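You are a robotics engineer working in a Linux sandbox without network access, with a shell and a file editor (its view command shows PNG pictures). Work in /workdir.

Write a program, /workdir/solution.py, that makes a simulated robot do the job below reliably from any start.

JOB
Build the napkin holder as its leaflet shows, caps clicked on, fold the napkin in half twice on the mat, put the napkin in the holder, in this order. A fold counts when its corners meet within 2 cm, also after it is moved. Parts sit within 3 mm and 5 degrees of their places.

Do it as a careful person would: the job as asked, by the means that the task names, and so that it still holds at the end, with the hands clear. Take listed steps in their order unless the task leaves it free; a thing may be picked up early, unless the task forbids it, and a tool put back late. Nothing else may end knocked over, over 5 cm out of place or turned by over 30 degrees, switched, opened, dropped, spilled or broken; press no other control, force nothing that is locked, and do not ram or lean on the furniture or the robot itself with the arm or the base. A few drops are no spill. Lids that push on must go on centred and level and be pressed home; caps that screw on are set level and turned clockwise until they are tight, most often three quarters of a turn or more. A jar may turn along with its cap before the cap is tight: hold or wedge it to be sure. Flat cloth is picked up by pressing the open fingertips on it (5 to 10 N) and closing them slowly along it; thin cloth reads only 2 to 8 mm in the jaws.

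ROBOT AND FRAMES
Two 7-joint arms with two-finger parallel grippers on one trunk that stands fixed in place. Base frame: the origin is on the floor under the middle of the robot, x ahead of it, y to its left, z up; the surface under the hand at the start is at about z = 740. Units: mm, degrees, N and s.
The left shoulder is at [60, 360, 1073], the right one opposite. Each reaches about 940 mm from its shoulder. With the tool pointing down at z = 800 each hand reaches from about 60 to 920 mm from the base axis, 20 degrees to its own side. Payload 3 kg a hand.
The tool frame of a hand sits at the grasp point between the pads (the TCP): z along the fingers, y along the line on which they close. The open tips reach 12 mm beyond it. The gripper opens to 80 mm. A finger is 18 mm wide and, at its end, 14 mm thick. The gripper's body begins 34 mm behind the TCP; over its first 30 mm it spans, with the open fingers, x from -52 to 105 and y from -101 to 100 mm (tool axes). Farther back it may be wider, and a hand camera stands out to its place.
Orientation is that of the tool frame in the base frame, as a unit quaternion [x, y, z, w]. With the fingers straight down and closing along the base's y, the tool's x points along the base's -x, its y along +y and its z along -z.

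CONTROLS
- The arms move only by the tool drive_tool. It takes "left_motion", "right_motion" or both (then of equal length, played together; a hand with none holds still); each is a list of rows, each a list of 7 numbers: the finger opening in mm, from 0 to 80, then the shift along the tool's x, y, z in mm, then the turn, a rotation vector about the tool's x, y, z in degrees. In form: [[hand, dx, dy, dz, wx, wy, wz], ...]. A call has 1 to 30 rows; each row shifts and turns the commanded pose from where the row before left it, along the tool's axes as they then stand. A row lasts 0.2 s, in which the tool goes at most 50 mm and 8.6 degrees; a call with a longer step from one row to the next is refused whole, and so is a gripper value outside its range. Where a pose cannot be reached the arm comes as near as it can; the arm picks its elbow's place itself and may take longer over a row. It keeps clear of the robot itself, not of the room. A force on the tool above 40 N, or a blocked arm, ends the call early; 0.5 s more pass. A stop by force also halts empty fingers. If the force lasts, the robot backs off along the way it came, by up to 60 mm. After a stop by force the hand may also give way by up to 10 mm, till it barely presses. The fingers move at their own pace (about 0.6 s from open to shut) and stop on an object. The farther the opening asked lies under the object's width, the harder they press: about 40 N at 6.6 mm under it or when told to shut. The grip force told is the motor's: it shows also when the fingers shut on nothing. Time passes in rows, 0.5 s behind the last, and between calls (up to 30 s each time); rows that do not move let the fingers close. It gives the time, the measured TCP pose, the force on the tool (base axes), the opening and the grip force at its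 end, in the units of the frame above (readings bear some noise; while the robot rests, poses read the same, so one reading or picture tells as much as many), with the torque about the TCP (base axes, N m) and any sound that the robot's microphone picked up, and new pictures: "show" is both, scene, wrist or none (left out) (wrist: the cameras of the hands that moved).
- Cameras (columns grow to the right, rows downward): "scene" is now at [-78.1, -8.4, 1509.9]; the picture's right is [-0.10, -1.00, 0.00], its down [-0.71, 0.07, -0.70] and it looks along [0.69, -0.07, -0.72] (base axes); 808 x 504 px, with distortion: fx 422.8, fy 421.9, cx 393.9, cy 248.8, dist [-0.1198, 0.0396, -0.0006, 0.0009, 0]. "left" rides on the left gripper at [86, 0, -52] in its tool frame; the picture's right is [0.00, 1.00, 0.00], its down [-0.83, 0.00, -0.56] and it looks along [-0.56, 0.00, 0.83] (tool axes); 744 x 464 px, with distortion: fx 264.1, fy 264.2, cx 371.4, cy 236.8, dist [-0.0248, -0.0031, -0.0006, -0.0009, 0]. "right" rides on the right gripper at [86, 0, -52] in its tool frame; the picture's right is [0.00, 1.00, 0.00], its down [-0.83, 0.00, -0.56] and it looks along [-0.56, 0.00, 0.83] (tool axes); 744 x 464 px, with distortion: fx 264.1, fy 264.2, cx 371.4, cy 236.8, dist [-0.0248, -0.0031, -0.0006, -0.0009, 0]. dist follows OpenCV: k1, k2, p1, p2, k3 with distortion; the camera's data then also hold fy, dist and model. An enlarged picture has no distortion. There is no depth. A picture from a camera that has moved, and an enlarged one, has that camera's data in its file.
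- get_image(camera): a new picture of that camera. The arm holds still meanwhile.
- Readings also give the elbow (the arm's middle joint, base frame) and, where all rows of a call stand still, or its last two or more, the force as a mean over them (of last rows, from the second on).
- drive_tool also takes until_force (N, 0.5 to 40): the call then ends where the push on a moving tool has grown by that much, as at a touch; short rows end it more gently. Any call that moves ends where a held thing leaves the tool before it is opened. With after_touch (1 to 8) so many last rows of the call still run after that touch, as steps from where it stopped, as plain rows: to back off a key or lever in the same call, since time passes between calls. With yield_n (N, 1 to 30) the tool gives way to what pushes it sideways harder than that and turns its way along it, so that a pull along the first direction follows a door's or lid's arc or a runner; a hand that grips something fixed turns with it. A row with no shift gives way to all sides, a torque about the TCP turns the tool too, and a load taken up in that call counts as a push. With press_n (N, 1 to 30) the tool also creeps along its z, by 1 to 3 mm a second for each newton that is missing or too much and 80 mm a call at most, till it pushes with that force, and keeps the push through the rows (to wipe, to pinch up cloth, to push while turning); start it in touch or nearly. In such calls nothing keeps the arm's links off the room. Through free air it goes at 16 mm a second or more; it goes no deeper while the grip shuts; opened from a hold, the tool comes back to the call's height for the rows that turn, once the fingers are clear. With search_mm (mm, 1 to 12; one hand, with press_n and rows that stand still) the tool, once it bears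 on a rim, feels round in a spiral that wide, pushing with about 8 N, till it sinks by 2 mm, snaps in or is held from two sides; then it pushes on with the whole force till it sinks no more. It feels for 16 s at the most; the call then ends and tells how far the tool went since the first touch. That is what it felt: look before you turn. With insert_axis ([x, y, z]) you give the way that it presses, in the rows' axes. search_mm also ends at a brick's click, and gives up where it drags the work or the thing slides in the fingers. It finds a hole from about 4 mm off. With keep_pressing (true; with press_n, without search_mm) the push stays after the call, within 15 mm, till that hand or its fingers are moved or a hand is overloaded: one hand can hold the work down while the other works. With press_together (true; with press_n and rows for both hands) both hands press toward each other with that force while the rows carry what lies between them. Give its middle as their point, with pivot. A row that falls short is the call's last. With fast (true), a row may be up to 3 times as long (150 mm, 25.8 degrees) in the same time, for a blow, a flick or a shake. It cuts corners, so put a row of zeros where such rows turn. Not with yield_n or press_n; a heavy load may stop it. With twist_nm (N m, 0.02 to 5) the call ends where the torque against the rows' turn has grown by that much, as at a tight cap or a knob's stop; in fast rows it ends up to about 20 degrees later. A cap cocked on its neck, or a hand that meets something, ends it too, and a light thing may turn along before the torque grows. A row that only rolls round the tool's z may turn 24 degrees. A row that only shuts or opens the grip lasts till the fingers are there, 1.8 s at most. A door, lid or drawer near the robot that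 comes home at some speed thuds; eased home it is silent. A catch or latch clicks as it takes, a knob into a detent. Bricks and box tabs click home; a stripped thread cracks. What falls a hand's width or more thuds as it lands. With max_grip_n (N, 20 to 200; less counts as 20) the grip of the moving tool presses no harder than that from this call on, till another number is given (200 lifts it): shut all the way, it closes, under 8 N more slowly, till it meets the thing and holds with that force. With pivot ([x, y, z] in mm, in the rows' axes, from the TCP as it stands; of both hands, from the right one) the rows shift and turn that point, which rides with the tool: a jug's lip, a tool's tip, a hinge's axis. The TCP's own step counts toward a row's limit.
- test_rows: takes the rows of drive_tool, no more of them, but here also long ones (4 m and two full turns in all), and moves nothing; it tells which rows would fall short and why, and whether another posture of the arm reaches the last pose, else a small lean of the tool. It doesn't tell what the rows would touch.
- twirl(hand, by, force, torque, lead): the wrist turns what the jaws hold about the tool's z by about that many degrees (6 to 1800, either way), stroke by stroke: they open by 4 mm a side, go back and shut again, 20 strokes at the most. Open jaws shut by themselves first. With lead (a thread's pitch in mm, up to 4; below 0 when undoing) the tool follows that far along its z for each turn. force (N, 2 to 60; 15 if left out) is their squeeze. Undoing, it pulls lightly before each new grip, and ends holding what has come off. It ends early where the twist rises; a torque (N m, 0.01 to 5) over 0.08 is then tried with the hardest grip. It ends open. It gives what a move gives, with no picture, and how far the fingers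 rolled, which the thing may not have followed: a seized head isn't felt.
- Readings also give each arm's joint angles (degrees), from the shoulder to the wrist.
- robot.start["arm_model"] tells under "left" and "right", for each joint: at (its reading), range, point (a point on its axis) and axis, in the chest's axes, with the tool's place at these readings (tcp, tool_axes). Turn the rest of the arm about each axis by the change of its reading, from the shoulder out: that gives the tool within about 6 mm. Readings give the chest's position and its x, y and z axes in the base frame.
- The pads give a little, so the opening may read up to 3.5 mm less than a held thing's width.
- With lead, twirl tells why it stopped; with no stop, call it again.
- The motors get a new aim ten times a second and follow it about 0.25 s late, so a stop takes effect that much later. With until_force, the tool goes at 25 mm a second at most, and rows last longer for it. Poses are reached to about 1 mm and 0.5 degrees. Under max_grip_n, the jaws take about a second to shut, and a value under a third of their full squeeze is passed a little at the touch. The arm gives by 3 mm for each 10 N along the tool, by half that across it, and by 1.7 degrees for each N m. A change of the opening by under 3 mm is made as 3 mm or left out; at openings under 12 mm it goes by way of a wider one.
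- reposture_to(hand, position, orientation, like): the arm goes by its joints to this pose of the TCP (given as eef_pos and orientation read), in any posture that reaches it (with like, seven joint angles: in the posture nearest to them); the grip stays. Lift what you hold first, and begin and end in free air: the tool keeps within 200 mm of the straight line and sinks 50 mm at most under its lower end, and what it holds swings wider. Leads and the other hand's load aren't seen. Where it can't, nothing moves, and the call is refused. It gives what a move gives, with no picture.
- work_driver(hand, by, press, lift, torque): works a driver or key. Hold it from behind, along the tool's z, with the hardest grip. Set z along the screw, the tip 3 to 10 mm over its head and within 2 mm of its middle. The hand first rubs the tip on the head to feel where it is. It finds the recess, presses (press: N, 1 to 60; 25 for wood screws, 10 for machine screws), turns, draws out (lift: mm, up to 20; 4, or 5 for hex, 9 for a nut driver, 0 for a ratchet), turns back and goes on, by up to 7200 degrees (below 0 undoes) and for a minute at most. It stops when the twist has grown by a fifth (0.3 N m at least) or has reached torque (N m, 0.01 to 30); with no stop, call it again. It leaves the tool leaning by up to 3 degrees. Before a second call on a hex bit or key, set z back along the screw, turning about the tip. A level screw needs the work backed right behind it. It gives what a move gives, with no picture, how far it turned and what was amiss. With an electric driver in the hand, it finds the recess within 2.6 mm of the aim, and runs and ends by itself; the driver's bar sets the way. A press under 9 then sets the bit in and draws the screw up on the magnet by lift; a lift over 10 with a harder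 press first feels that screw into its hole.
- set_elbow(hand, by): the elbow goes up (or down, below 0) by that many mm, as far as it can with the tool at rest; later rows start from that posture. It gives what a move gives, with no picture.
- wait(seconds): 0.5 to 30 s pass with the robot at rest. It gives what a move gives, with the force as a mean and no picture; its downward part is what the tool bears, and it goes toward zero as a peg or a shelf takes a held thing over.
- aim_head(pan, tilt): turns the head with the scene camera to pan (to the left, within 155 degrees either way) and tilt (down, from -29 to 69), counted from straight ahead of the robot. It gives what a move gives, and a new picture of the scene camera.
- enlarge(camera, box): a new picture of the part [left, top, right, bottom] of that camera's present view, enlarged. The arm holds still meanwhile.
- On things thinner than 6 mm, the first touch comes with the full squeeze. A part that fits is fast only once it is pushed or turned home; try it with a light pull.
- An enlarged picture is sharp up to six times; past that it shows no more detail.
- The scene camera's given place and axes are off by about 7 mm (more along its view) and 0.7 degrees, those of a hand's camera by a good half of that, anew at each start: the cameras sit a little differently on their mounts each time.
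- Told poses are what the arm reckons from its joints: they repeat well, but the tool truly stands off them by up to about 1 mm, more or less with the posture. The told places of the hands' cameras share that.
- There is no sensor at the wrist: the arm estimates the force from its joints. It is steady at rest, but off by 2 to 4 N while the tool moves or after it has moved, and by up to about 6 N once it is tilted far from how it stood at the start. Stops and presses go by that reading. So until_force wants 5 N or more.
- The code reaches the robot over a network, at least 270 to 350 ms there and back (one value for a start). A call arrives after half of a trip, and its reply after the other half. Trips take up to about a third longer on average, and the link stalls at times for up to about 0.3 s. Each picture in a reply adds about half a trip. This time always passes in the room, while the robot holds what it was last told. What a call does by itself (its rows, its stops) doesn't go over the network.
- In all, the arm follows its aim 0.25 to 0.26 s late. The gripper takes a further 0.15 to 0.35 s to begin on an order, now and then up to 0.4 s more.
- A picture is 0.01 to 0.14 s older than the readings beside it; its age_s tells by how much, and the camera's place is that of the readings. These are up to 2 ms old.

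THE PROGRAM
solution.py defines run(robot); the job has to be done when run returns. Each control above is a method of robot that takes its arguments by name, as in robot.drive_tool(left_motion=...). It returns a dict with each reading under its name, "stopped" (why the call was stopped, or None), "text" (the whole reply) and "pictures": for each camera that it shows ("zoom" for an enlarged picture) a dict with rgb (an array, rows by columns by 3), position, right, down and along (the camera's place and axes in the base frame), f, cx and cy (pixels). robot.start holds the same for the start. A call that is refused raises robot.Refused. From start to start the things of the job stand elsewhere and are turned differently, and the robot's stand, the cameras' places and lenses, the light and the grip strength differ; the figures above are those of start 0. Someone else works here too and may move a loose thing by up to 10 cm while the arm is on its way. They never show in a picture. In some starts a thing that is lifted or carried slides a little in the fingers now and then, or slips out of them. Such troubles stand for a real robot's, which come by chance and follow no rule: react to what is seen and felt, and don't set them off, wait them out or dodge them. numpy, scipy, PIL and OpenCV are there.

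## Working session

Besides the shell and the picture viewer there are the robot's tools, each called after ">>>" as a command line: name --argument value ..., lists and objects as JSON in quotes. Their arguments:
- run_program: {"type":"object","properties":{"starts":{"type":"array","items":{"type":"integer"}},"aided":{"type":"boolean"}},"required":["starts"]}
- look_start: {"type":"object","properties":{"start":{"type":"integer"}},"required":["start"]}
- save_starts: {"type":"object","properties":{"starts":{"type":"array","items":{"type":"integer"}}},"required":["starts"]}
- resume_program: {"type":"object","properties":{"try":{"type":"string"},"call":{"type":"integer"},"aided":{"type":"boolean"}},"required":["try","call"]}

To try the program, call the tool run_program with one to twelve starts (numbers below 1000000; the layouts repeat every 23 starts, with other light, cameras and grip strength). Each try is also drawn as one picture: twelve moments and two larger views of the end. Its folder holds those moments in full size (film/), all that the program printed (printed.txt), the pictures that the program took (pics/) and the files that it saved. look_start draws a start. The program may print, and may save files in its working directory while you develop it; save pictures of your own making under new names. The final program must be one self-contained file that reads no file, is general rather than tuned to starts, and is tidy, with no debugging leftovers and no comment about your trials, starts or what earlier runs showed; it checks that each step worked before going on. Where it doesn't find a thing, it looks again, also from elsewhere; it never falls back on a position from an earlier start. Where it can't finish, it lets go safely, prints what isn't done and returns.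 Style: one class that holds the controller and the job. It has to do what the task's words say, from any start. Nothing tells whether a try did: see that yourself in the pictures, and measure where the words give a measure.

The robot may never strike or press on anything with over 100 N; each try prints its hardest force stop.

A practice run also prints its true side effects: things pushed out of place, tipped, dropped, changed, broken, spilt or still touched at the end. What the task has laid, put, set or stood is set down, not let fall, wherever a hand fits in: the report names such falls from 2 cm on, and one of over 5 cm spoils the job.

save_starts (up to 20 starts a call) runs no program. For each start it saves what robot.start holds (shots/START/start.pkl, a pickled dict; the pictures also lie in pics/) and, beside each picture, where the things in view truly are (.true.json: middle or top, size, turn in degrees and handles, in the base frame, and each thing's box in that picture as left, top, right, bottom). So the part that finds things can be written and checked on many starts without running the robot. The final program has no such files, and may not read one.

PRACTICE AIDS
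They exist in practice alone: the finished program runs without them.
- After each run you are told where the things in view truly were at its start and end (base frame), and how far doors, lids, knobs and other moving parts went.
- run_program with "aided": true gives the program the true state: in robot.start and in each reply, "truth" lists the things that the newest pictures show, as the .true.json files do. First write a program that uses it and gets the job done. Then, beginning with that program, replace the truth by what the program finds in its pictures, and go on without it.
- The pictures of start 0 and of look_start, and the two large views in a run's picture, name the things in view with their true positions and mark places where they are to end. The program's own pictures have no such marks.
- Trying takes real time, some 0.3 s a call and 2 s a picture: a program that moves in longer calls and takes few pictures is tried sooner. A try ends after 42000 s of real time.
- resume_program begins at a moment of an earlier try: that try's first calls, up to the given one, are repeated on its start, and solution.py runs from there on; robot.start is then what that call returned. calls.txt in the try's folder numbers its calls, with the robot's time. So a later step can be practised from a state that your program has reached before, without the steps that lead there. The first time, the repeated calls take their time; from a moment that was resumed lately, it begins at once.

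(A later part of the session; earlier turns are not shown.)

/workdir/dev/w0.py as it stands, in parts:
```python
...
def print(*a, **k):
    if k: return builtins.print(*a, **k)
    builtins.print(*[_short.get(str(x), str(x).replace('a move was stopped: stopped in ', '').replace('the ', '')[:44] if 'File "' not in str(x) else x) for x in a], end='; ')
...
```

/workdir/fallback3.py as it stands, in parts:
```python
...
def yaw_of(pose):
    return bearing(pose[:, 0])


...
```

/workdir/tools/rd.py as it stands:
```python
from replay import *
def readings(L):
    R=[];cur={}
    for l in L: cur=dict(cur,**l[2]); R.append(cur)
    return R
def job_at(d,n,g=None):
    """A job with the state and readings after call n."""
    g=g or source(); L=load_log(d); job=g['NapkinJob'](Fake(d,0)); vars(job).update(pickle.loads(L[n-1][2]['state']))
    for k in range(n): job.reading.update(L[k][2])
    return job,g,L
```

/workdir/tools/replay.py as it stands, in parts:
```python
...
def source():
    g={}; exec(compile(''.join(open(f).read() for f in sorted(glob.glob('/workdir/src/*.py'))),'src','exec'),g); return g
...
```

>>> run_program --starts '[1010,1011,1012,1013,1014,1015,1016,1017]' --aided true

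```text
start 1010: the program ran to its end; ended at 589 s after 278 calls; force stops 0; side effects: none; picture: runs/277_start1010/film.png
truly, at the start (base frame, mm): holder middle [543.0, -66.0, 768.0], turned 1.0 degrees; snowflake panel middle [558.0, -259.0, 764.0], turned 3.0 degrees; lettered panel middle [560.0, -295.0, 764.0], turned 3.0 degrees; snowflake panel middle [561.0, -331.0, 764.0], turned 3.0 degrees; lettered panel middle [563.0, -367.0, 764.0], turned 3.0 degrees; snow cap middle [708.0, -292.0, 750.0], turned -33.0 degrees; snow cap middle [763.0, -139.0, 750.0], turned 83.0 degrees; snow cap middle [693.0, -234.0, 750.0], turned -83.0 degrees; snow cap middle [739.0, -215.0, 750.0], turned 70.0 degrees; napkin middle [691.0, 334.0, 741.0], its own corners [[564.0, 533.0, 741.0], [490.0, 208.0, 741.0], [820.0, 140.0, 741.0], [889.0, 451.0, 741.0]], 98% lying open; mat top [710.0, 260.0, 740.0], turned 90.0 degrees; holder top [543.0, -66.0, 748.0], turned -179.0 degrees; panel rest middle [560.0, -313.0, 748.0], turned -87.0 degrees; long snowflake arm middle [585.0, -472.0, 746.0], turned -3.0 degrees; long snowflake arm middle [585.0, -538.0, 746.0], turned 1.0 degrees; long snowflake arm middle [735.0, -472.0, 746.0], turned 3.0 degrees
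truly, at the end (base frame, mm): holder middle [540.0, -69.0, 768.0], turned 1.0 degrees; snowflake panel middle [430.0, -71.0, 768.0], turned 91.0 degrees; lettered panel middle [538.0, 41.0, 768.0], turned 1.0 degrees; snowflake panel middle [539.0, -72.0, 768.0], turned 35.0 degrees; lettered panel middle [543.0, -179.0, 768.0], turned 1.0 degrees; snow cap middle [708.0, -292.0, 750.0], turned -33.0 degrees; snow cap middle [763.0, -139.0, 750.0], turned 83.0 degrees; snow cap middle [693.0, -234.0, 750.0], turned -83.0 degrees; snow cap middle [739.0, -215.0, 750.0], turned 70.0 degrees; long snowflake arm middle [585.0, -670.0, 746.0], turned 3.0 degrees; long snowflake arm middle [585.0, -604.0, 746.0], turned -2.0 degrees; long snowflake arm middle [585.0, -538.0, 746.0], turned 1.0 degrees; long snowflake arm middle [585.0, -472.0, 746.0], turned -3.0 degrees; long snowflake arm middle [735.0, -670.0, 746.0], turned -1.0 degrees; long snowflake arm middle [735.0, -604.0, 746.0], turned 2.0 degrees; long snowflake arm middle [735.0, -538.0, 746.0], turned -2.0 degrees

LIFT #31; OK; 
CARRY #65; stray@106 z768 t0/0 e0; OK; 
CARRY #136; stray@178 z759 t90/88 e0; row 4 (right hand): held thing left tool; co; OK; no panel can be brought to its slots; no panel can be brought to its slots; no panel can be brought to its slots; no panel can be brought to its slots; no panel can be brought to its slots; no panel can be brought to its slots; no panel can be brought to its slots; a step failed again and again; calls 278 time 589;

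start 1011: the program ran to its end; ended at 425 s after 203 calls; force stops 0; side effects: none; picture: runs/277_start1011/film.png
truly, at the start (base frame, mm): holder middle [552.0, 15.0, 768.0], turned -90.0 degrees; snowflake panel middle [624.0, -185.0, 764.0], turned 7.0 degrees; lettered panel middle [628.0, -221.0, 764.0], turned 7.0 degrees; snowflake panel middle [633.0, -256.0, 764.0], turned 7.0 degrees; lettered panel middle [637.0, -292.0, 764.0], turned 7.0 degrees; snow cap middle [754.0, 8.0, 750.0], turned -136.0 degrees; snow cap middle [736.0, -58.0, 750.0], turned 61.0 degrees; snow cap middle [788.0, -140.0, 750.0], turned -112.0 degrees; snow cap middle [807.0, -231.0, 750.0], turned 27.0 degrees; napkin middle [719.0, 405.0, 741.0], its own corners [[491.0, 471.0, 741.0], [652.0, 180.0, 741.0], [943.0, 346.0, 741.0], [791.0, 624.0, 741.0]], 98% lying open; mat top [710.0, 360.0, 740.0], turned 90.0 degrees; holder top [552.0, 15.0, 748.0], turned 90.0 degrees; panel rest middle [630.0, -238.0, 748.0], turned -83.0 degrees; long snowflake arm middle [585.0, -372.0, 746.0], turned -3.0 degrees; long snowflake arm middle [585.0, -438.0, 746.0], turned 1.0 degrees; long snowflake arm middle [735.0, -372.0, 746.0], turned 3.0 degrees
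truly, at the end (base frame, mm): holder middle [550.0, 15.0, 768.0], turned -90.0 degrees; snowflake panel middle [624.0, -184.0, 764.0], turned 7.0 degrees; lettered panel middle [660.0, 17.0, 768.0], turned 90.0 degrees; snowflake panel middle [618.0, -207.0, 776.0], turned 3.0 degrees; lettered panel middle [441.0, 15.0, 768.0], turned 90.0 degrees; snow cap middle [754.0, 8.0, 750.0], turned -136.0 degrees; snow cap middle [736.0, -58.0, 750.0], turned 61.0 degrees; snow cap middle [788.0, -140.0, 750.0], turned -112.0 degrees; snow cap middle [807.0, -231.0, 750.0], turned 27.0 degrees; holder top [550.0, 15.0, 748.0], turned 90.0 degrees; long snowflake arm middle [585.0, -570.0, 746.0], turned 3.0 degrees; long snowflake arm middle [585.0, -504.0, 746.0], turned -2.0 degrees; long snowflake arm middle [585.0, -438.0, 746.0], turned 1.0 degrees; long snowflake arm middle [735.0, -570.0, 746.0], turned -1.0 degrees; long snowflake arm middle [735.0, -504.0, 746.0], turned 2.0 degrees; long snowflake arm middle [585.0, -372.0, 746.0], turned -3.0 degrees

LIFT #30; OK; 
LIFT #61; no panel can be brought to its slots; no panel can be brought to its slots; blue panel isn't where it was; stray@115 z776 t0/0 e1; OK; 
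CARRY #156; no panel can be brought to its slots; no panel can be brought to its slots; no panel can be brought to its slots; no panel can be brought to its slots; no panel can be brought to its slots; no panel can be brought to its slots; no panel can be brought to its slots; no panel can be brought to its slots; no panel can be brought to its slots; a step failed again and again; calls 203 time 424;

start 1012: the program ran to its end; ended at 1410 s after 644 calls; force stops 1, the hardest at 98 N; side effects: none; picture: runs/277_start1012/film.png
truly, at the start (base frame, mm): holder middle [559.0, -224.0, 768.0], turned -90.0 degrees; snowflake panel middle [542.0, -397.0, 764.0], turned -5.0 degrees; lettered panel middle [539.0, -433.0, 764.0], turned -5.0 degrees; snowflake panel middle [536.0, -469.0, 764.0], turned -5.0 degrees; lettered panel middle [533.0, -505.0, 764.0], turned -5.0 degrees; snow cap middle [799.0, -342.0, 750.0], turned -120.0 degrees; snow cap middle [808.0, -161.0, 750.0], turned -72.0 degrees; snow cap middle [744.0, -293.0, 750.0], turned -70.0 degrees; snow cap middle [723.0, -125.0, 750.0], turned 54.0 degrees; napkin middle [725.0, 181.0, 741.0], its own corners [[540.0, 328.0, 741.0], [576.0, -4.0, 741.0], [910.0, 40.0, 741.0], [874.0, 356.0, 741.0]], 98% lying open; mat top [710.0, 110.0, 740.0], turned 90.0 degrees; holder top [559.0, -224.0, 748.0], turned 90.0 degrees; panel rest middle [538.0, -451.0, 748.0], turned -95.0 degrees
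truly, at the end (base frame, mm): holder middle [558.0, -227.0, 768.0], turned -90.0 degrees; snowflake panel middle [477.0, -368.0, 752.0], turned -1.0 degrees; lettered panel middle [447.0, -227.0, 768.0], turned -90.0 degrees; snowflake panel middle [532.0, -467.0, 764.0], turned -1.0 degrees; lettered panel middle [668.0, -228.0, 768.0], turned -90.0 degrees; snow cap middle [799.0, -342.0, 750.0], turned -120.0 degrees; snow cap middle [808.0, -161.0, 750.0], turned -72.0 degrees; snow cap middle [744.0, -293.0, 750.0], turned -70.0 degrees; snow cap middle [723.0, -125.0, 750.0], turned 54.0 degrees; napkin middle [725.0, 181.0, 741.0], its own corners [[540.0, 328.0, 741.0], [576.0, -4.0, 741.0], [910.0, 40.0, 741.0], [874.0, 356.0, 741.0]], 98% lying open; holder top [558.0, -227.0, 748.0], turned 90.0 degrees; long snowflake arm middle [585.0, -688.0, 746.0], turned 1.0 degrees; long snowflake arm middle [585.0, -754.0, 746.0], turned -2.0 degrees; long snowflake arm middle [585.0, -622.0, 746.0], turned -3.0 degrees; long snowflake arm middle [585.0, -820.0, 746.0], turned 3.0 degrees; panel rest middle [533.0, -451.0, 748.0], turned -91.0 degrees

CARRY #28; stray@62 z770 t83/82 e1; row 4 (left hand): held thing left tool; com; stray@128 z768 t0/8 e3; OK; 
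CARRY #170; stray@211 z758 t91/91 e1; row 19 (right hand): held thing left tool; c; row 24 (right hand): force on tool passed it; stray@258 z751 t90/90 e1; OK; 
CARRY #310; white panel isn't where it was; stray@370 z754 t63/72 e3; drawn; stray@413 z754 t63/72 e2; drawn; white panel isn't where it was; stray@481 z752 t61/70 e3; row 7 (left hand): force on tool changed by ; stray@523 z752 t61/70 e3; hands can't get at fallen panel; stray@558 z752 t61/70 e3; row 7 (left hand): force on tool changed by ; stray@601 z752 t61/70 e3; hands can't get at fallen panel; stray@636 z752 t61/70 e3; row 7 (left hand): force on tool changed by ; a step failed again and again; calls 644 time 1409;

start 1013: the program ran to its end; ended at 1516 s after 610 calls; force stops 0; side effects: none; picture: runs/277_start1013/film.png
truly, at the start (base frame, mm): holder middle [623.0, 6.0, 768.0], turned -85.0 degrees; snowflake panel middle [591.0, -191.0, 764.0], turned -7.0 degrees; lettered panel middle [587.0, -227.0, 764.0], turned -7.0 degrees; snowflake panel middle [582.0, -263.0, 764.0], turned -7.0 degrees; lettered panel middle [578.0, -298.0, 764.0], turned -7.0 degrees; snow cap middle [791.0, -140.0, 750.0], turned -171.0 degrees; snow cap middle [801.0, 12.0, 750.0], turned -178.0 degrees; snow cap middle [788.0, -35.0, 750.0], turned -100.0 degrees; snow cap middle [792.0, -245.0, 750.0], turned 100.0 degrees; napkin middle [692.0, 366.0, 741.0], its own corners [[490.0, 489.0, 741.0], [566.0, 165.0, 741.0], [892.0, 248.0, 741.0], [818.0, 559.0, 741.0]], 98% lying open; mat top [710.0, 360.0, 740.0], turned 90.0 degrees; holder top [623.0, 6.0, 748.0], turned 95.0 degrees; panel rest middle [585.0, -245.0, 748.0], turned -97.0 degrees; long snowflake arm middle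 [585.0, -372.0, 746.0], turned -3.0 degrees; long snowflake arm middle [735.0, -372.0, 746.0], turned 3.0 degrees; long snowflake arm middle [585.0, -438.0, 746.0], turned 1.0 degrees
truly, at the end (base frame, mm): holder middle [623.0, 6.0, 768.0], turned -85.0 degrees; snowflake panel middle [591.0, -191.0, 764.0], turned -7.0 degrees; lettered panel middle [587.0, -225.0, 764.0], turned -7.0 degrees; snowflake panel middle [582.0, -265.0, 764.0], turned -7.0 degrees; lettered panel middle [569.0, -251.0, 773.0], turned -7.0 degrees; snow cap middle [791.0, -140.0, 750.0], turned -171.0 degrees; snow cap middle [801.0, 12.0, 750.0], turned -178.0 degrees; snow cap middle [788.0, -35.0, 750.0], turned -100.0 degrees; snow cap middle [792.0, -245.0, 750.0], turned 100.0 degrees; napkin middle [692.0, 366.0, 741.0], its own corners [[490.0, 489.0, 741.0], [566.0, 165.0, 741.0], [892.0, 248.0, 741.0], [818.0, 559.0, 741.0]], 98% lying open; mat top [710.0, 360.0, 740.0], turned 90.0 degrees; holder top [623.0, 6.0, 748.0], turned 95.0 degrees; long snowflake arm middle [585.0, -570.0, 746.0], turned 3.0 degrees; long snowflake arm middle [585.0, -504.0, 746.0], turned -2.0 degrees; long snowflake arm middle [585.0, -438.0, 746.0], turned 1.0 degrees; long snowflake arm middle [735.0, -570.0, 746.0], turned -1.0 degrees

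CARRY #31; no panel can be brought to its slots; no panel can be brought to its slots; no panel can be brought to its slots; no panel can be brought to its slots; no panel can be brought to its slots; no panel can be brought to its slots; no panel can be brought to its slots; no panel can be brought to its slots; no panel can be brought to its slots; a step failed again and again; calls 610 time 1516;

start 1014: the program ran to its end; ended at 1205 s after 526 calls; force stops 0; side effects: none; picture: runs/277_start1014/film.png
truly, at the start (base frame, mm): holder middle [652.0, -169.0, 768.0], turned -93.0 degrees; snowflake panel middle [558.0, -382.0, 764.0], turned 32.0 degrees; lettered panel middle [577.0, -412.0, 764.0], turned 32.0 degrees; snowflake panel middle [596.0, -442.0, 764.0], turned 32.0 degrees; lettered panel middle [616.0, -473.0, 764.0], turned 32.0 degrees; snow cap middle [818.0, -60.0, 750.0], turned 67.0 degrees; snow cap middle [816.0, -185.0, 750.0], turned -79.0 degrees; snow cap middle [755.0, -360.0, 750.0], turned 159.0 degrees; snow cap middle [797.0, -477.0, 750.0], turned 21.0 degrees; napkin middle [695.0, 201.0, 741.0], its own corners [[529.0, 369.0, 741.0], [525.0, 36.0, 741.0], [861.0, 38.0, 741.0], [864.0, 357.0, 741.0]], 98% lying open; mat top [710.0, 160.0, 740.0], turned 90.0 degrees; holder top [652.0, -169.0, 748.0], turned 87.0 degrees; panel rest middle [587.0, -427.0, 748.0], turned -58.0 degrees; long snowflake arm middle [585.0, -572.0, 746.0], turned -3.0 degrees
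truly, at the end (base frame, mm): holder middle [649.0, -173.0, 768.0], turned -92.0 degrees; snowflake panel middle [645.0, -284.0, 768.0], turned 178.0 degrees; lettered panel middle [540.0, -169.0, 768.0], turned 88.0 degrees; snowflake panel middle [654.0, -64.0, 768.0], turned -2.0 degrees; lettered panel middle [760.0, -178.0, 768.0], turned -92.0 degrees; snow cap middle [818.0, -60.0, 750.0], turned 67.0 degrees; snow cap middle [816.0, -185.0, 750.0], turned -79.0 degrees; snow cap middle [755.0, -360.0, 750.0], turned 159.0 degrees; snow cap middle [797.0, -477.0, 750.0], turned 21.0 degrees; napkin middle [695.0, 201.0, 741.0], its own corners [[529.0, 369.0, 741.0], [525.0, 36.0, 741.0], [861.0, 38.0, 741.0], [864.0, 357.0, 741.0]], 98% lying open; holder top [649.0, -173.0, 748.0], turned 88.0 degrees; long snowflake arm middle [585.0, -704.0, 746.0], turned -2.0 degrees; long snowflake arm middle [585.0, -638.0, 746.0], turned 1.0 degrees; long snowflake arm middle [585.0, -770.0, 746.0], turned 3.0 degrees; long snowflake arm middle [585.0, -572.0, 746.0], turned -3.0 degrees; long snowflake arm middle [735.0, -704.0, 746.0], turned 2.0 degrees

CARRY #30; stray@65 z767 t5/4 e2; OK; 
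CARRY #105; stray@146 z757 t91/90 e3; jaws missed part; stray@193 z757 t91/90 e2; drawn; stray@244 z757 t91/90 e3; drawn; stray@295 z757 t91/90 e3; OK; 
CARRY #345; stray@394 z771 t96/85 e2; OK; 
CARRY #450; stray@484 z775 t103/79 e2; OK; ALL IN; calls 526 time 1204;

start 1015: the program ran to its end; ended at 877 s after 402 calls; force stops 0; side effects: none; picture: runs/277_start1015/film.png
truly, at the start (base frame, mm): holder middle [586.0, 24.0, 768.0], turned -92.0 degrees; snowflake panel middle [652.0, -188.0, 764.0], turned -30.0 degrees; lettered panel middle [634.0, -219.0, 764.0], turned -30.0 degrees; snowflake panel middle [616.0, -250.0, 764.0], turned -30.0 degrees; lettered panel middle [598.0, -282.0, 764.0], turned -30.0 degrees; snow cap middle [815.0, 125.0, 750.0], turned 83.0 degrees; snow cap middle [769.0, 58.0, 750.0], turned -125.0 degrees; snow cap middle [773.0, -55.0, 750.0], turned 3.0 degrees; snow cap middle [790.0, -113.0, 750.0], turned 80.0 degrees; napkin middle [710.0, 361.0, 741.0], its own corners [[525.0, 508.0, 741.0], [560.0, 177.0, 741.0], [894.0, 219.0, 741.0], [859.0, 536.0, 741.0]], 98% lying open; mat top [710.0, 360.0, 740.0], turned 90.0 degrees; holder top [586.0, 24.0, 748.0], turned 88.0 degrees; panel rest middle [625.0, -235.0, 748.0], turned -120.0 degrees; long snowflake arm middle [585.0, -372.0, 746.0], turned -3.0 degrees; long snowflake arm middle [585.0, -438.0, 746.0], turned 1.0 degrees; long snowflake arm middle [735.0, -372.0, 746.0], turned 3.0 degrees
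truly, at the end (base frame, mm): holder middle [584.0, 24.0, 768.0], turned -92.0 degrees; snowflake panel middle [587.0, 134.0, 768.0], turned -2.0 degrees; lettered panel middle [694.0, 20.0, 768.0], turned 88.0 degrees; snowflake panel middle [581.0, -86.0, 768.0], turned -2.0 degrees; lettered panel middle [474.0, 26.0, 768.0], turned 88.0 degrees; snow cap middle [815.0, 125.0, 750.0], turned 83.0 degrees; snow cap middle [769.0, 58.0, 750.0], turned -125.0 degrees; snow cap middle [773.0, -55.0, 750.0], turned 3.0 degrees; snow cap middle [790.0, -113.0, 750.0], turned 80.0 degrees; napkin middle [710.0, 361.0, 741.0], its own corners [[525.0, 508.0, 741.0], [560.0, 177.0, 741.0], [894.0, 219.0, 741.0], [859.0, 536.0, 741.0]], 98% lying open; holder top [584.0, 24.0, 748.0], turned 88.0 degrees; long snowflake arm middle [585.0, -570.0, 746.0], turned 3.0 degrees; long snowflake arm middle [585.0, -504.0, 746.0], turned -2.0 degrees; long snowflake arm middle [585.0, -438.0, 746.0], turned 1.0 degrees; long snowflake arm middle [735.0, -570.0, 746.0], turned -1.0 degrees; long snowflake arm middle [735.0, -504.0, 746.0], turned 2.0 degrees

CARRY #29; stray@64 z748 t83/83 e0; OK; 
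LIFT #115; stray@164 z762 t77/85 e2; drawn; stray@215 z759 t90/90 e1; drawn; stray@263 z759 t90/90 e0; OK; 
CARRY #318; stray@351 z760 t0/0 e0; OK; 
LIFT #379; OK; ALL IN; calls 402 time 877;

start 1016: the program ran to its end; ended at 175 s after 91 calls; force stops 0; side effects: none; picture: runs/277_start1016/film.png
truly, at the start (base frame, mm): holder middle [528.0, -69.0, 768.0], turned -97.0 degrees; snowflake panel middle [598.0, -237.0, 764.0], turned -1.0 degrees; lettered panel middle [597.0, -273.0, 764.0], turned -1.0 degrees; snowflake panel middle [597.0, -309.0, 764.0], turned -1.0 degrees; lettered panel middle [596.0, -345.0, 764.0], turned -1.0 degrees; snow cap middle [792.0, 12.0, 750.0], turned 35.0 degrees; snow cap middle [771.0, -329.0, 750.0], turned -46.0 degrees; snow cap middle [730.0, 7.0, 750.0], turned 44.0 degrees; snow cap middle [717.0, -163.0, 750.0], turned -54.0 degrees; napkin middle [737.0, 259.0, 741.0], its own corners [[557.0, 412.0, 741.0], [582.0, 80.0, 741.0], [917.0, 112.0, 741.0], [892.0, 430.0, 741.0]], 97% lying open; mat top [710.0, 260.0, 740.0], turned 90.0 degrees; holder top [528.0, -69.0, 748.0], turned 83.0 degrees; panel rest middle [597.0, -291.0, 748.0], turned -91.0 degrees; long snowflake arm middle [585.0, -472.0, 746.0], turned -3.0 degrees; long snowflake arm middle [585.0, -538.0, 746.0], turned 1.0 degrees; long snowflake arm middle [735.0, -472.0, 746.0], turned 3.0 degrees
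truly, at the end (base frame, mm): holder middle [527.0, -70.0, 768.0], turned -97.0 degrees; snowflake panel middle [598.0, -236.0, 764.0], turned -1.0 degrees; lettered panel middle [418.0, -56.0, 768.0], turned 83.0 degrees; snowflake panel middle [597.0, -308.0, 764.0], turned -1.0 degrees; lettered panel middle [594.0, -337.0, 776.0], turned -1.0 degrees; snow cap middle [792.0, 12.0, 750.0], turned 35.0 degrees; snow cap middle [771.0, -329.0, 750.0], turned -46.0 degrees; snow cap middle [730.0, 7.0, 750.0], turned 44.0 degrees; snow cap middle [717.0, -163.0, 750.0], turned -54.0 degrees; napkin middle [737.0, 259.0, 741.0], its own corners [[557.0, 412.0, 741.0], [582.0, 80.0, 741.0], [917.0, 112.0, 741.0], [892.0, 430.0, 741.0]], 97% lying open; mat top [710.0, 260.0, 740.0], turned 90.0 degrees; holder top [527.0, -70.0, 748.0], turned 83.0 degrees; long snowflake arm middle [585.0, -670.0, 746.0], turned 3.0 degrees; long snowflake arm middle [585.0, -604.0, 746.0], turned -2.0 degrees; long snowflake arm middle [585.0, -538.0, 746.0], turned 1.0 degrees; long snowflake arm middle [585.0, -472.0, 746.0], turned -3.0 degrees

LIFT #30; OK; no panel can be brought to its slots; no panel can be brought to its slots; no panel can be brought to its slots; no panel can be brought to its slots; no panel can be brought to its slots; no panel can be brought to its slots; no panel can be brought to its slots; no panel can be brought to its slots; a step failed again and again; calls 91 time 175;

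start 1017: the program ran to its end; ended at 2252 s after 903 calls; force stops 0; side effects: none; picture: runs/277_start1017/film.png
truly, at the start (base frame, mm): holder middle [647.0, -97.0, 768.0], turned -84.0 degrees; snowflake panel middle [649.0, -291.0, 764.0], turned -9.0 degrees; lettered panel middle [643.0, -326.0, 764.0], turned -9.0 degrees; snowflake panel middle [638.0, -362.0, 764.0], turned -9.0 degrees; lettered panel middle [632.0, -397.0, 764.0], turned -9.0 degrees; snow cap middle [814.0, -25.0, 750.0], turned -109.0 degrees; snow cap middle [816.0, 42.0, 750.0], turned -106.0 degrees; snow cap middle [813.0, -125.0, 750.0], turned -93.0 degrees; snow cap middle [798.0, -357.0, 750.0], turned 149.0 degrees; napkin middle [652.0, 277.0, 741.0], its own corners [[497.0, 456.0, 741.0], [472.0, 123.0, 741.0], [808.0, 105.0, 741.0], [831.0, 424.0, 741.0]], 98% lying open; mat top [710.0, 260.0, 740.0], turned 90.0 degrees; holder top [647.0, -97.0, 748.0], turned 96.0 degrees; panel rest middle [640.0, -344.0, 748.0], turned -99.0 degrees; long snowflake arm middle [585.0, -472.0, 746.0], turned -3.0 degrees; long snowflake arm middle [735.0, -472.0, 746.0], turned 3.0 degrees; long snowflake arm middle [585.0, -538.0, 746.0], turned 1.0 degrees
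truly, at the end (base frame, mm): holder middle [644.0, -103.0, 768.0], turned -84.0 degrees; snowflake panel middle [656.0, -212.0, 768.0], turned 6.0 degrees; lettered panel middle [754.0, -91.0, 768.0], turned 96.0 degrees; snowflake panel middle [363.0, -455.0, 760.0], turned 91.0 degrees; lettered panel middle [535.0, -114.0, 768.0], turned -84.0 degrees; snow cap middle [814.0, -25.0, 750.0], turned -109.0 degrees; snow cap middle [816.0, 42.0, 750.0], turned -106.0 degrees; snow cap middle [813.0, -125.0, 750.0], turned -93.0 degrees; snow cap middle [798.0, -357.0, 750.0], turned 149.0 degrees; napkin middle [652.0, 277.0, 741.0], its own corners [[497.0, 456.0, 741.0], [472.0, 123.0, 741.0], [808.0, 105.0, 741.0], [831.0, 424.0, 741.0]], 98% lying open; holder top [644.0, -103.0, 748.0], turned 96.0 degrees; long snowflake arm middle [585.0, -670.0, 746.0], turned 3.0 degrees; long snowflake arm middle [585.0, -604.0, 746.0], turned -2.0 degrees; long snowflake arm middle [585.0, -538.0, 746.0], turned 1.0 degrees; long snowflake arm middle [585.0, -472.0, 746.0], turned -3.0 degrees; long snowflake arm middle [735.0, -670.0, 746.0], turned -1.0 degrees

CARRY #30; stray@65 z770 t84/84 e1; OK; 
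CARRY #116; stray@157 z762 t77/78 e0; drawn; stray@208 z759 t90/89 e1; drawn; stray@259 z759 t90/89 e1; OK; 
CARRY #312; stray@348 z760 t0/0 e1; OK; 
LIFT #375; no white panel is found; no white panel is found; no white panel is found; no white panel is found; no white panel is found; stray@833 z768 t0/12 e6; hands can't get at fallen panel; no white panel is found; a step failed again and again; calls 903 time 2252;
```

```bash
cd /workdir/runs/277_start1012; awk -F'[# ]' '($2>=214 && $2<=222) || ($2>=70 && $2<=82)' spy.txt | cut -c1-200; cd ../../tools; cat > t51.py <<'E'
from rd import *
g=source(); globals().update(g)
for s,n in ((1010,272),(1011,75),(1011,198),(1013,90),(1016,86)):
    d='/workdir/runs/277_start%d'%s
    ns=[int(l.split()[0][1:]) for l in open(d+'/spy.txt') if 'no panel can' in l]; n=min(ns,key=lambda k:abs(k-n))
    job,g,L=job_at(d,n+1,g)
    print(s,n,[(c[0],p[:3,3].round().astype(int).tolist(),round(yaw_of(p))) for c,p in job.loose_panels],'bumps',len(job.bumps))
    print('   true',[(t['name'][0],[int(x) for x in t['centre']],t['yaw'],t['tilt']) for t in L[n-1][2]['truth'] if t['name'].endswith('panel')])
E
python t51.py
```

```text
#70 take_stray_panel>hand_over  l [562.3, 68.3, 980.8] w36.5 F[1, 0, 1]
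#71 take_stray_panel>hand_over until_force=12 l [550.3, 42.0, 952.7] w36.5 F[0, 0, 1]
#72 take>set_grip  l [550.4, 42.1, 952.7] w6.1 F[0, 0, 1]
#73 hand_over>set_grip  r [641.7, -4.4, 946.3] w59.7 F[-1, 0, 0]
#74 take_stray_panel>hand_over  r [600.6, -116.7, 1067.3] w59.7 F[0, 1, -2]
#75 park>travel  r [480.3, -700.5, 1018.1] w59.7 F[1, 1, 1]
#76 hand_over>travel  l [550.7, 41.8, 952.4] w6.1 F[0, 0, 1]
#77 set_down>travel  l [507.3, -190.5, 879.2] w6.1 F[1, 0, 4]
#78 stand_up>set_down camera=left
#78    track track_holder sup 0.93 step [-0.42 -0.68  0.02 -0.02  0.06  0.05]
#79 stand_up>set_down  l [508.0, -189.8, 837.8] w0.0 F[1, -1, 2] STOP stopped in row 4 (left hand): the held thing left the tool; the commanded pose is now the measured one HEARD thud
#79    TROUBLE a move was stopped: stopped in row 4 (left hand): the held thing left the tool; the commanded pose is now the measured one
#80 free_hands>rise  l [507.6, -189.5, 899.8] w0.0 F[-1, 0, -1]
#81 park>travel  l [481.7, 700.3, 1019.6] w0.0 F[0, -1, 2]
#82 park>swing_elbow hand=left position=[481.7, 700.3, 1019.6] orientation=[0.003, 1.0, -0.001, 0.001] like=[-49.40255054293481, 35.0, 15.0, 123.8, -9.0, 54.0, -33.24632418869484]
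#214 stand_up>take_stray_panel until_force=7 r [669.9, -464.0, 772.3] w53.9 F[1, 1, 2]
#215 take>set_grip  r [670.1, -464.1, 771.9] w38.6 F[-1, -1, 1]
#216 take_stray_panel>rise  r [669.1, -464.8, 899.3] w38.6 F[2, 2, 0]
#217 hand_over>travel  r [567.1, -160.8, 933.8] w12.5 F[-1, 0, -1] STOP stopped in row 19 (right hand): the held thing left the tool; the commanded pose is now the measured one HEARD thud
#217    TROUBLE a move was stopped: stopped in row 19 (right hand): the held thing left the tool; the commanded pose is now the measured one
#218 set_down>travel  r [487.5, -186.8, 887.1] w0.0 F[0, 4, 0] STOP stopped in row 24 (right hand): the force on the tool passed its limit at 98 N (the readings are from after the stop); the commanded
#218    TROUBLE a move was stopped: stopped in row 24 (right hand): the force on the tool passed its limit at 98 N (the readings are from after the stop); the commanded pose is now the measured one
#219 free_hands>rise  r [487.3, -187.0, 899.7] w0.0 F[1, 5, -4]
#220 views>travel  r [539.4, -224.4, 930.7] w0.0 F[2, 2, 1]
#221 measure_holder>views camera=right
#221    track track_holder sup 0.93 step [-1.05  0.01 -0.29  0.04 -0.05  0.17]
#222 views>travel  r [545.4, -425.4, 908.7] w0.0 F[0, 1, 2]
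1010 270 [('w', [824, -786, 744], -90)] bumps 0
   true [('s', [430, -71, 768], 91.0, 0), ('l', [538, 41, 768], 1.0, 0), ('s', [539, -72, 768], 35.0, 0), ('l', [543, -179, 768], 1.0, 0)]
1011 73 [('w', [624, -184, 744], 7), ('w', [633, -256, 744], 6), ('b', [630, -208, 744], 6)] bumps 0
   true [('s', [624, -184, 764], 7.0, 0), ('l', [629, -208, 776], 7.0, 0), ('s', [633, -256, 764], 7.0, 0), ('l', [442, 13, 768], 90.0, 0)]
1011 196 [('w', [617, -209, 744], 3), ('w', [624, -184, 744], 7)] bumps 0
   true [('s', [624, -184, 764], 7.0, 0), ('l', [660, 17, 768], 90.0, 0), ('s', [618, -207, 776], 3.0, 0), ('l', [441, 15, 768], 90.0, 0)]
1013 92 [('b', [587, -222, 744], -6), ('w', [591, -191, 744], -6), ('w', [582, -267, 744], -6)] bumps 0
   true [('s', [591, -191, 764], -7.0, 0), ('l', [587, -225, 764], -7.0, 8), ('s', [582, -265, 764], -7.0, 9), ('l', [569, -251, 773], -7.0, 37)]
1016 83 [('b', [594, -341, 744], -1), ('w', [597, -309, 744], -1), ('w', [598, -236, 744], -1)] bumps 0
   true [('s', [598, -236, 764], -1.0, 0), ('l', [418, -56, 768], 83.0, 0), ('s', [597, -308, 764], -1.0, 0), ('l', [594, -337, 776], -1.0, 0)]
```

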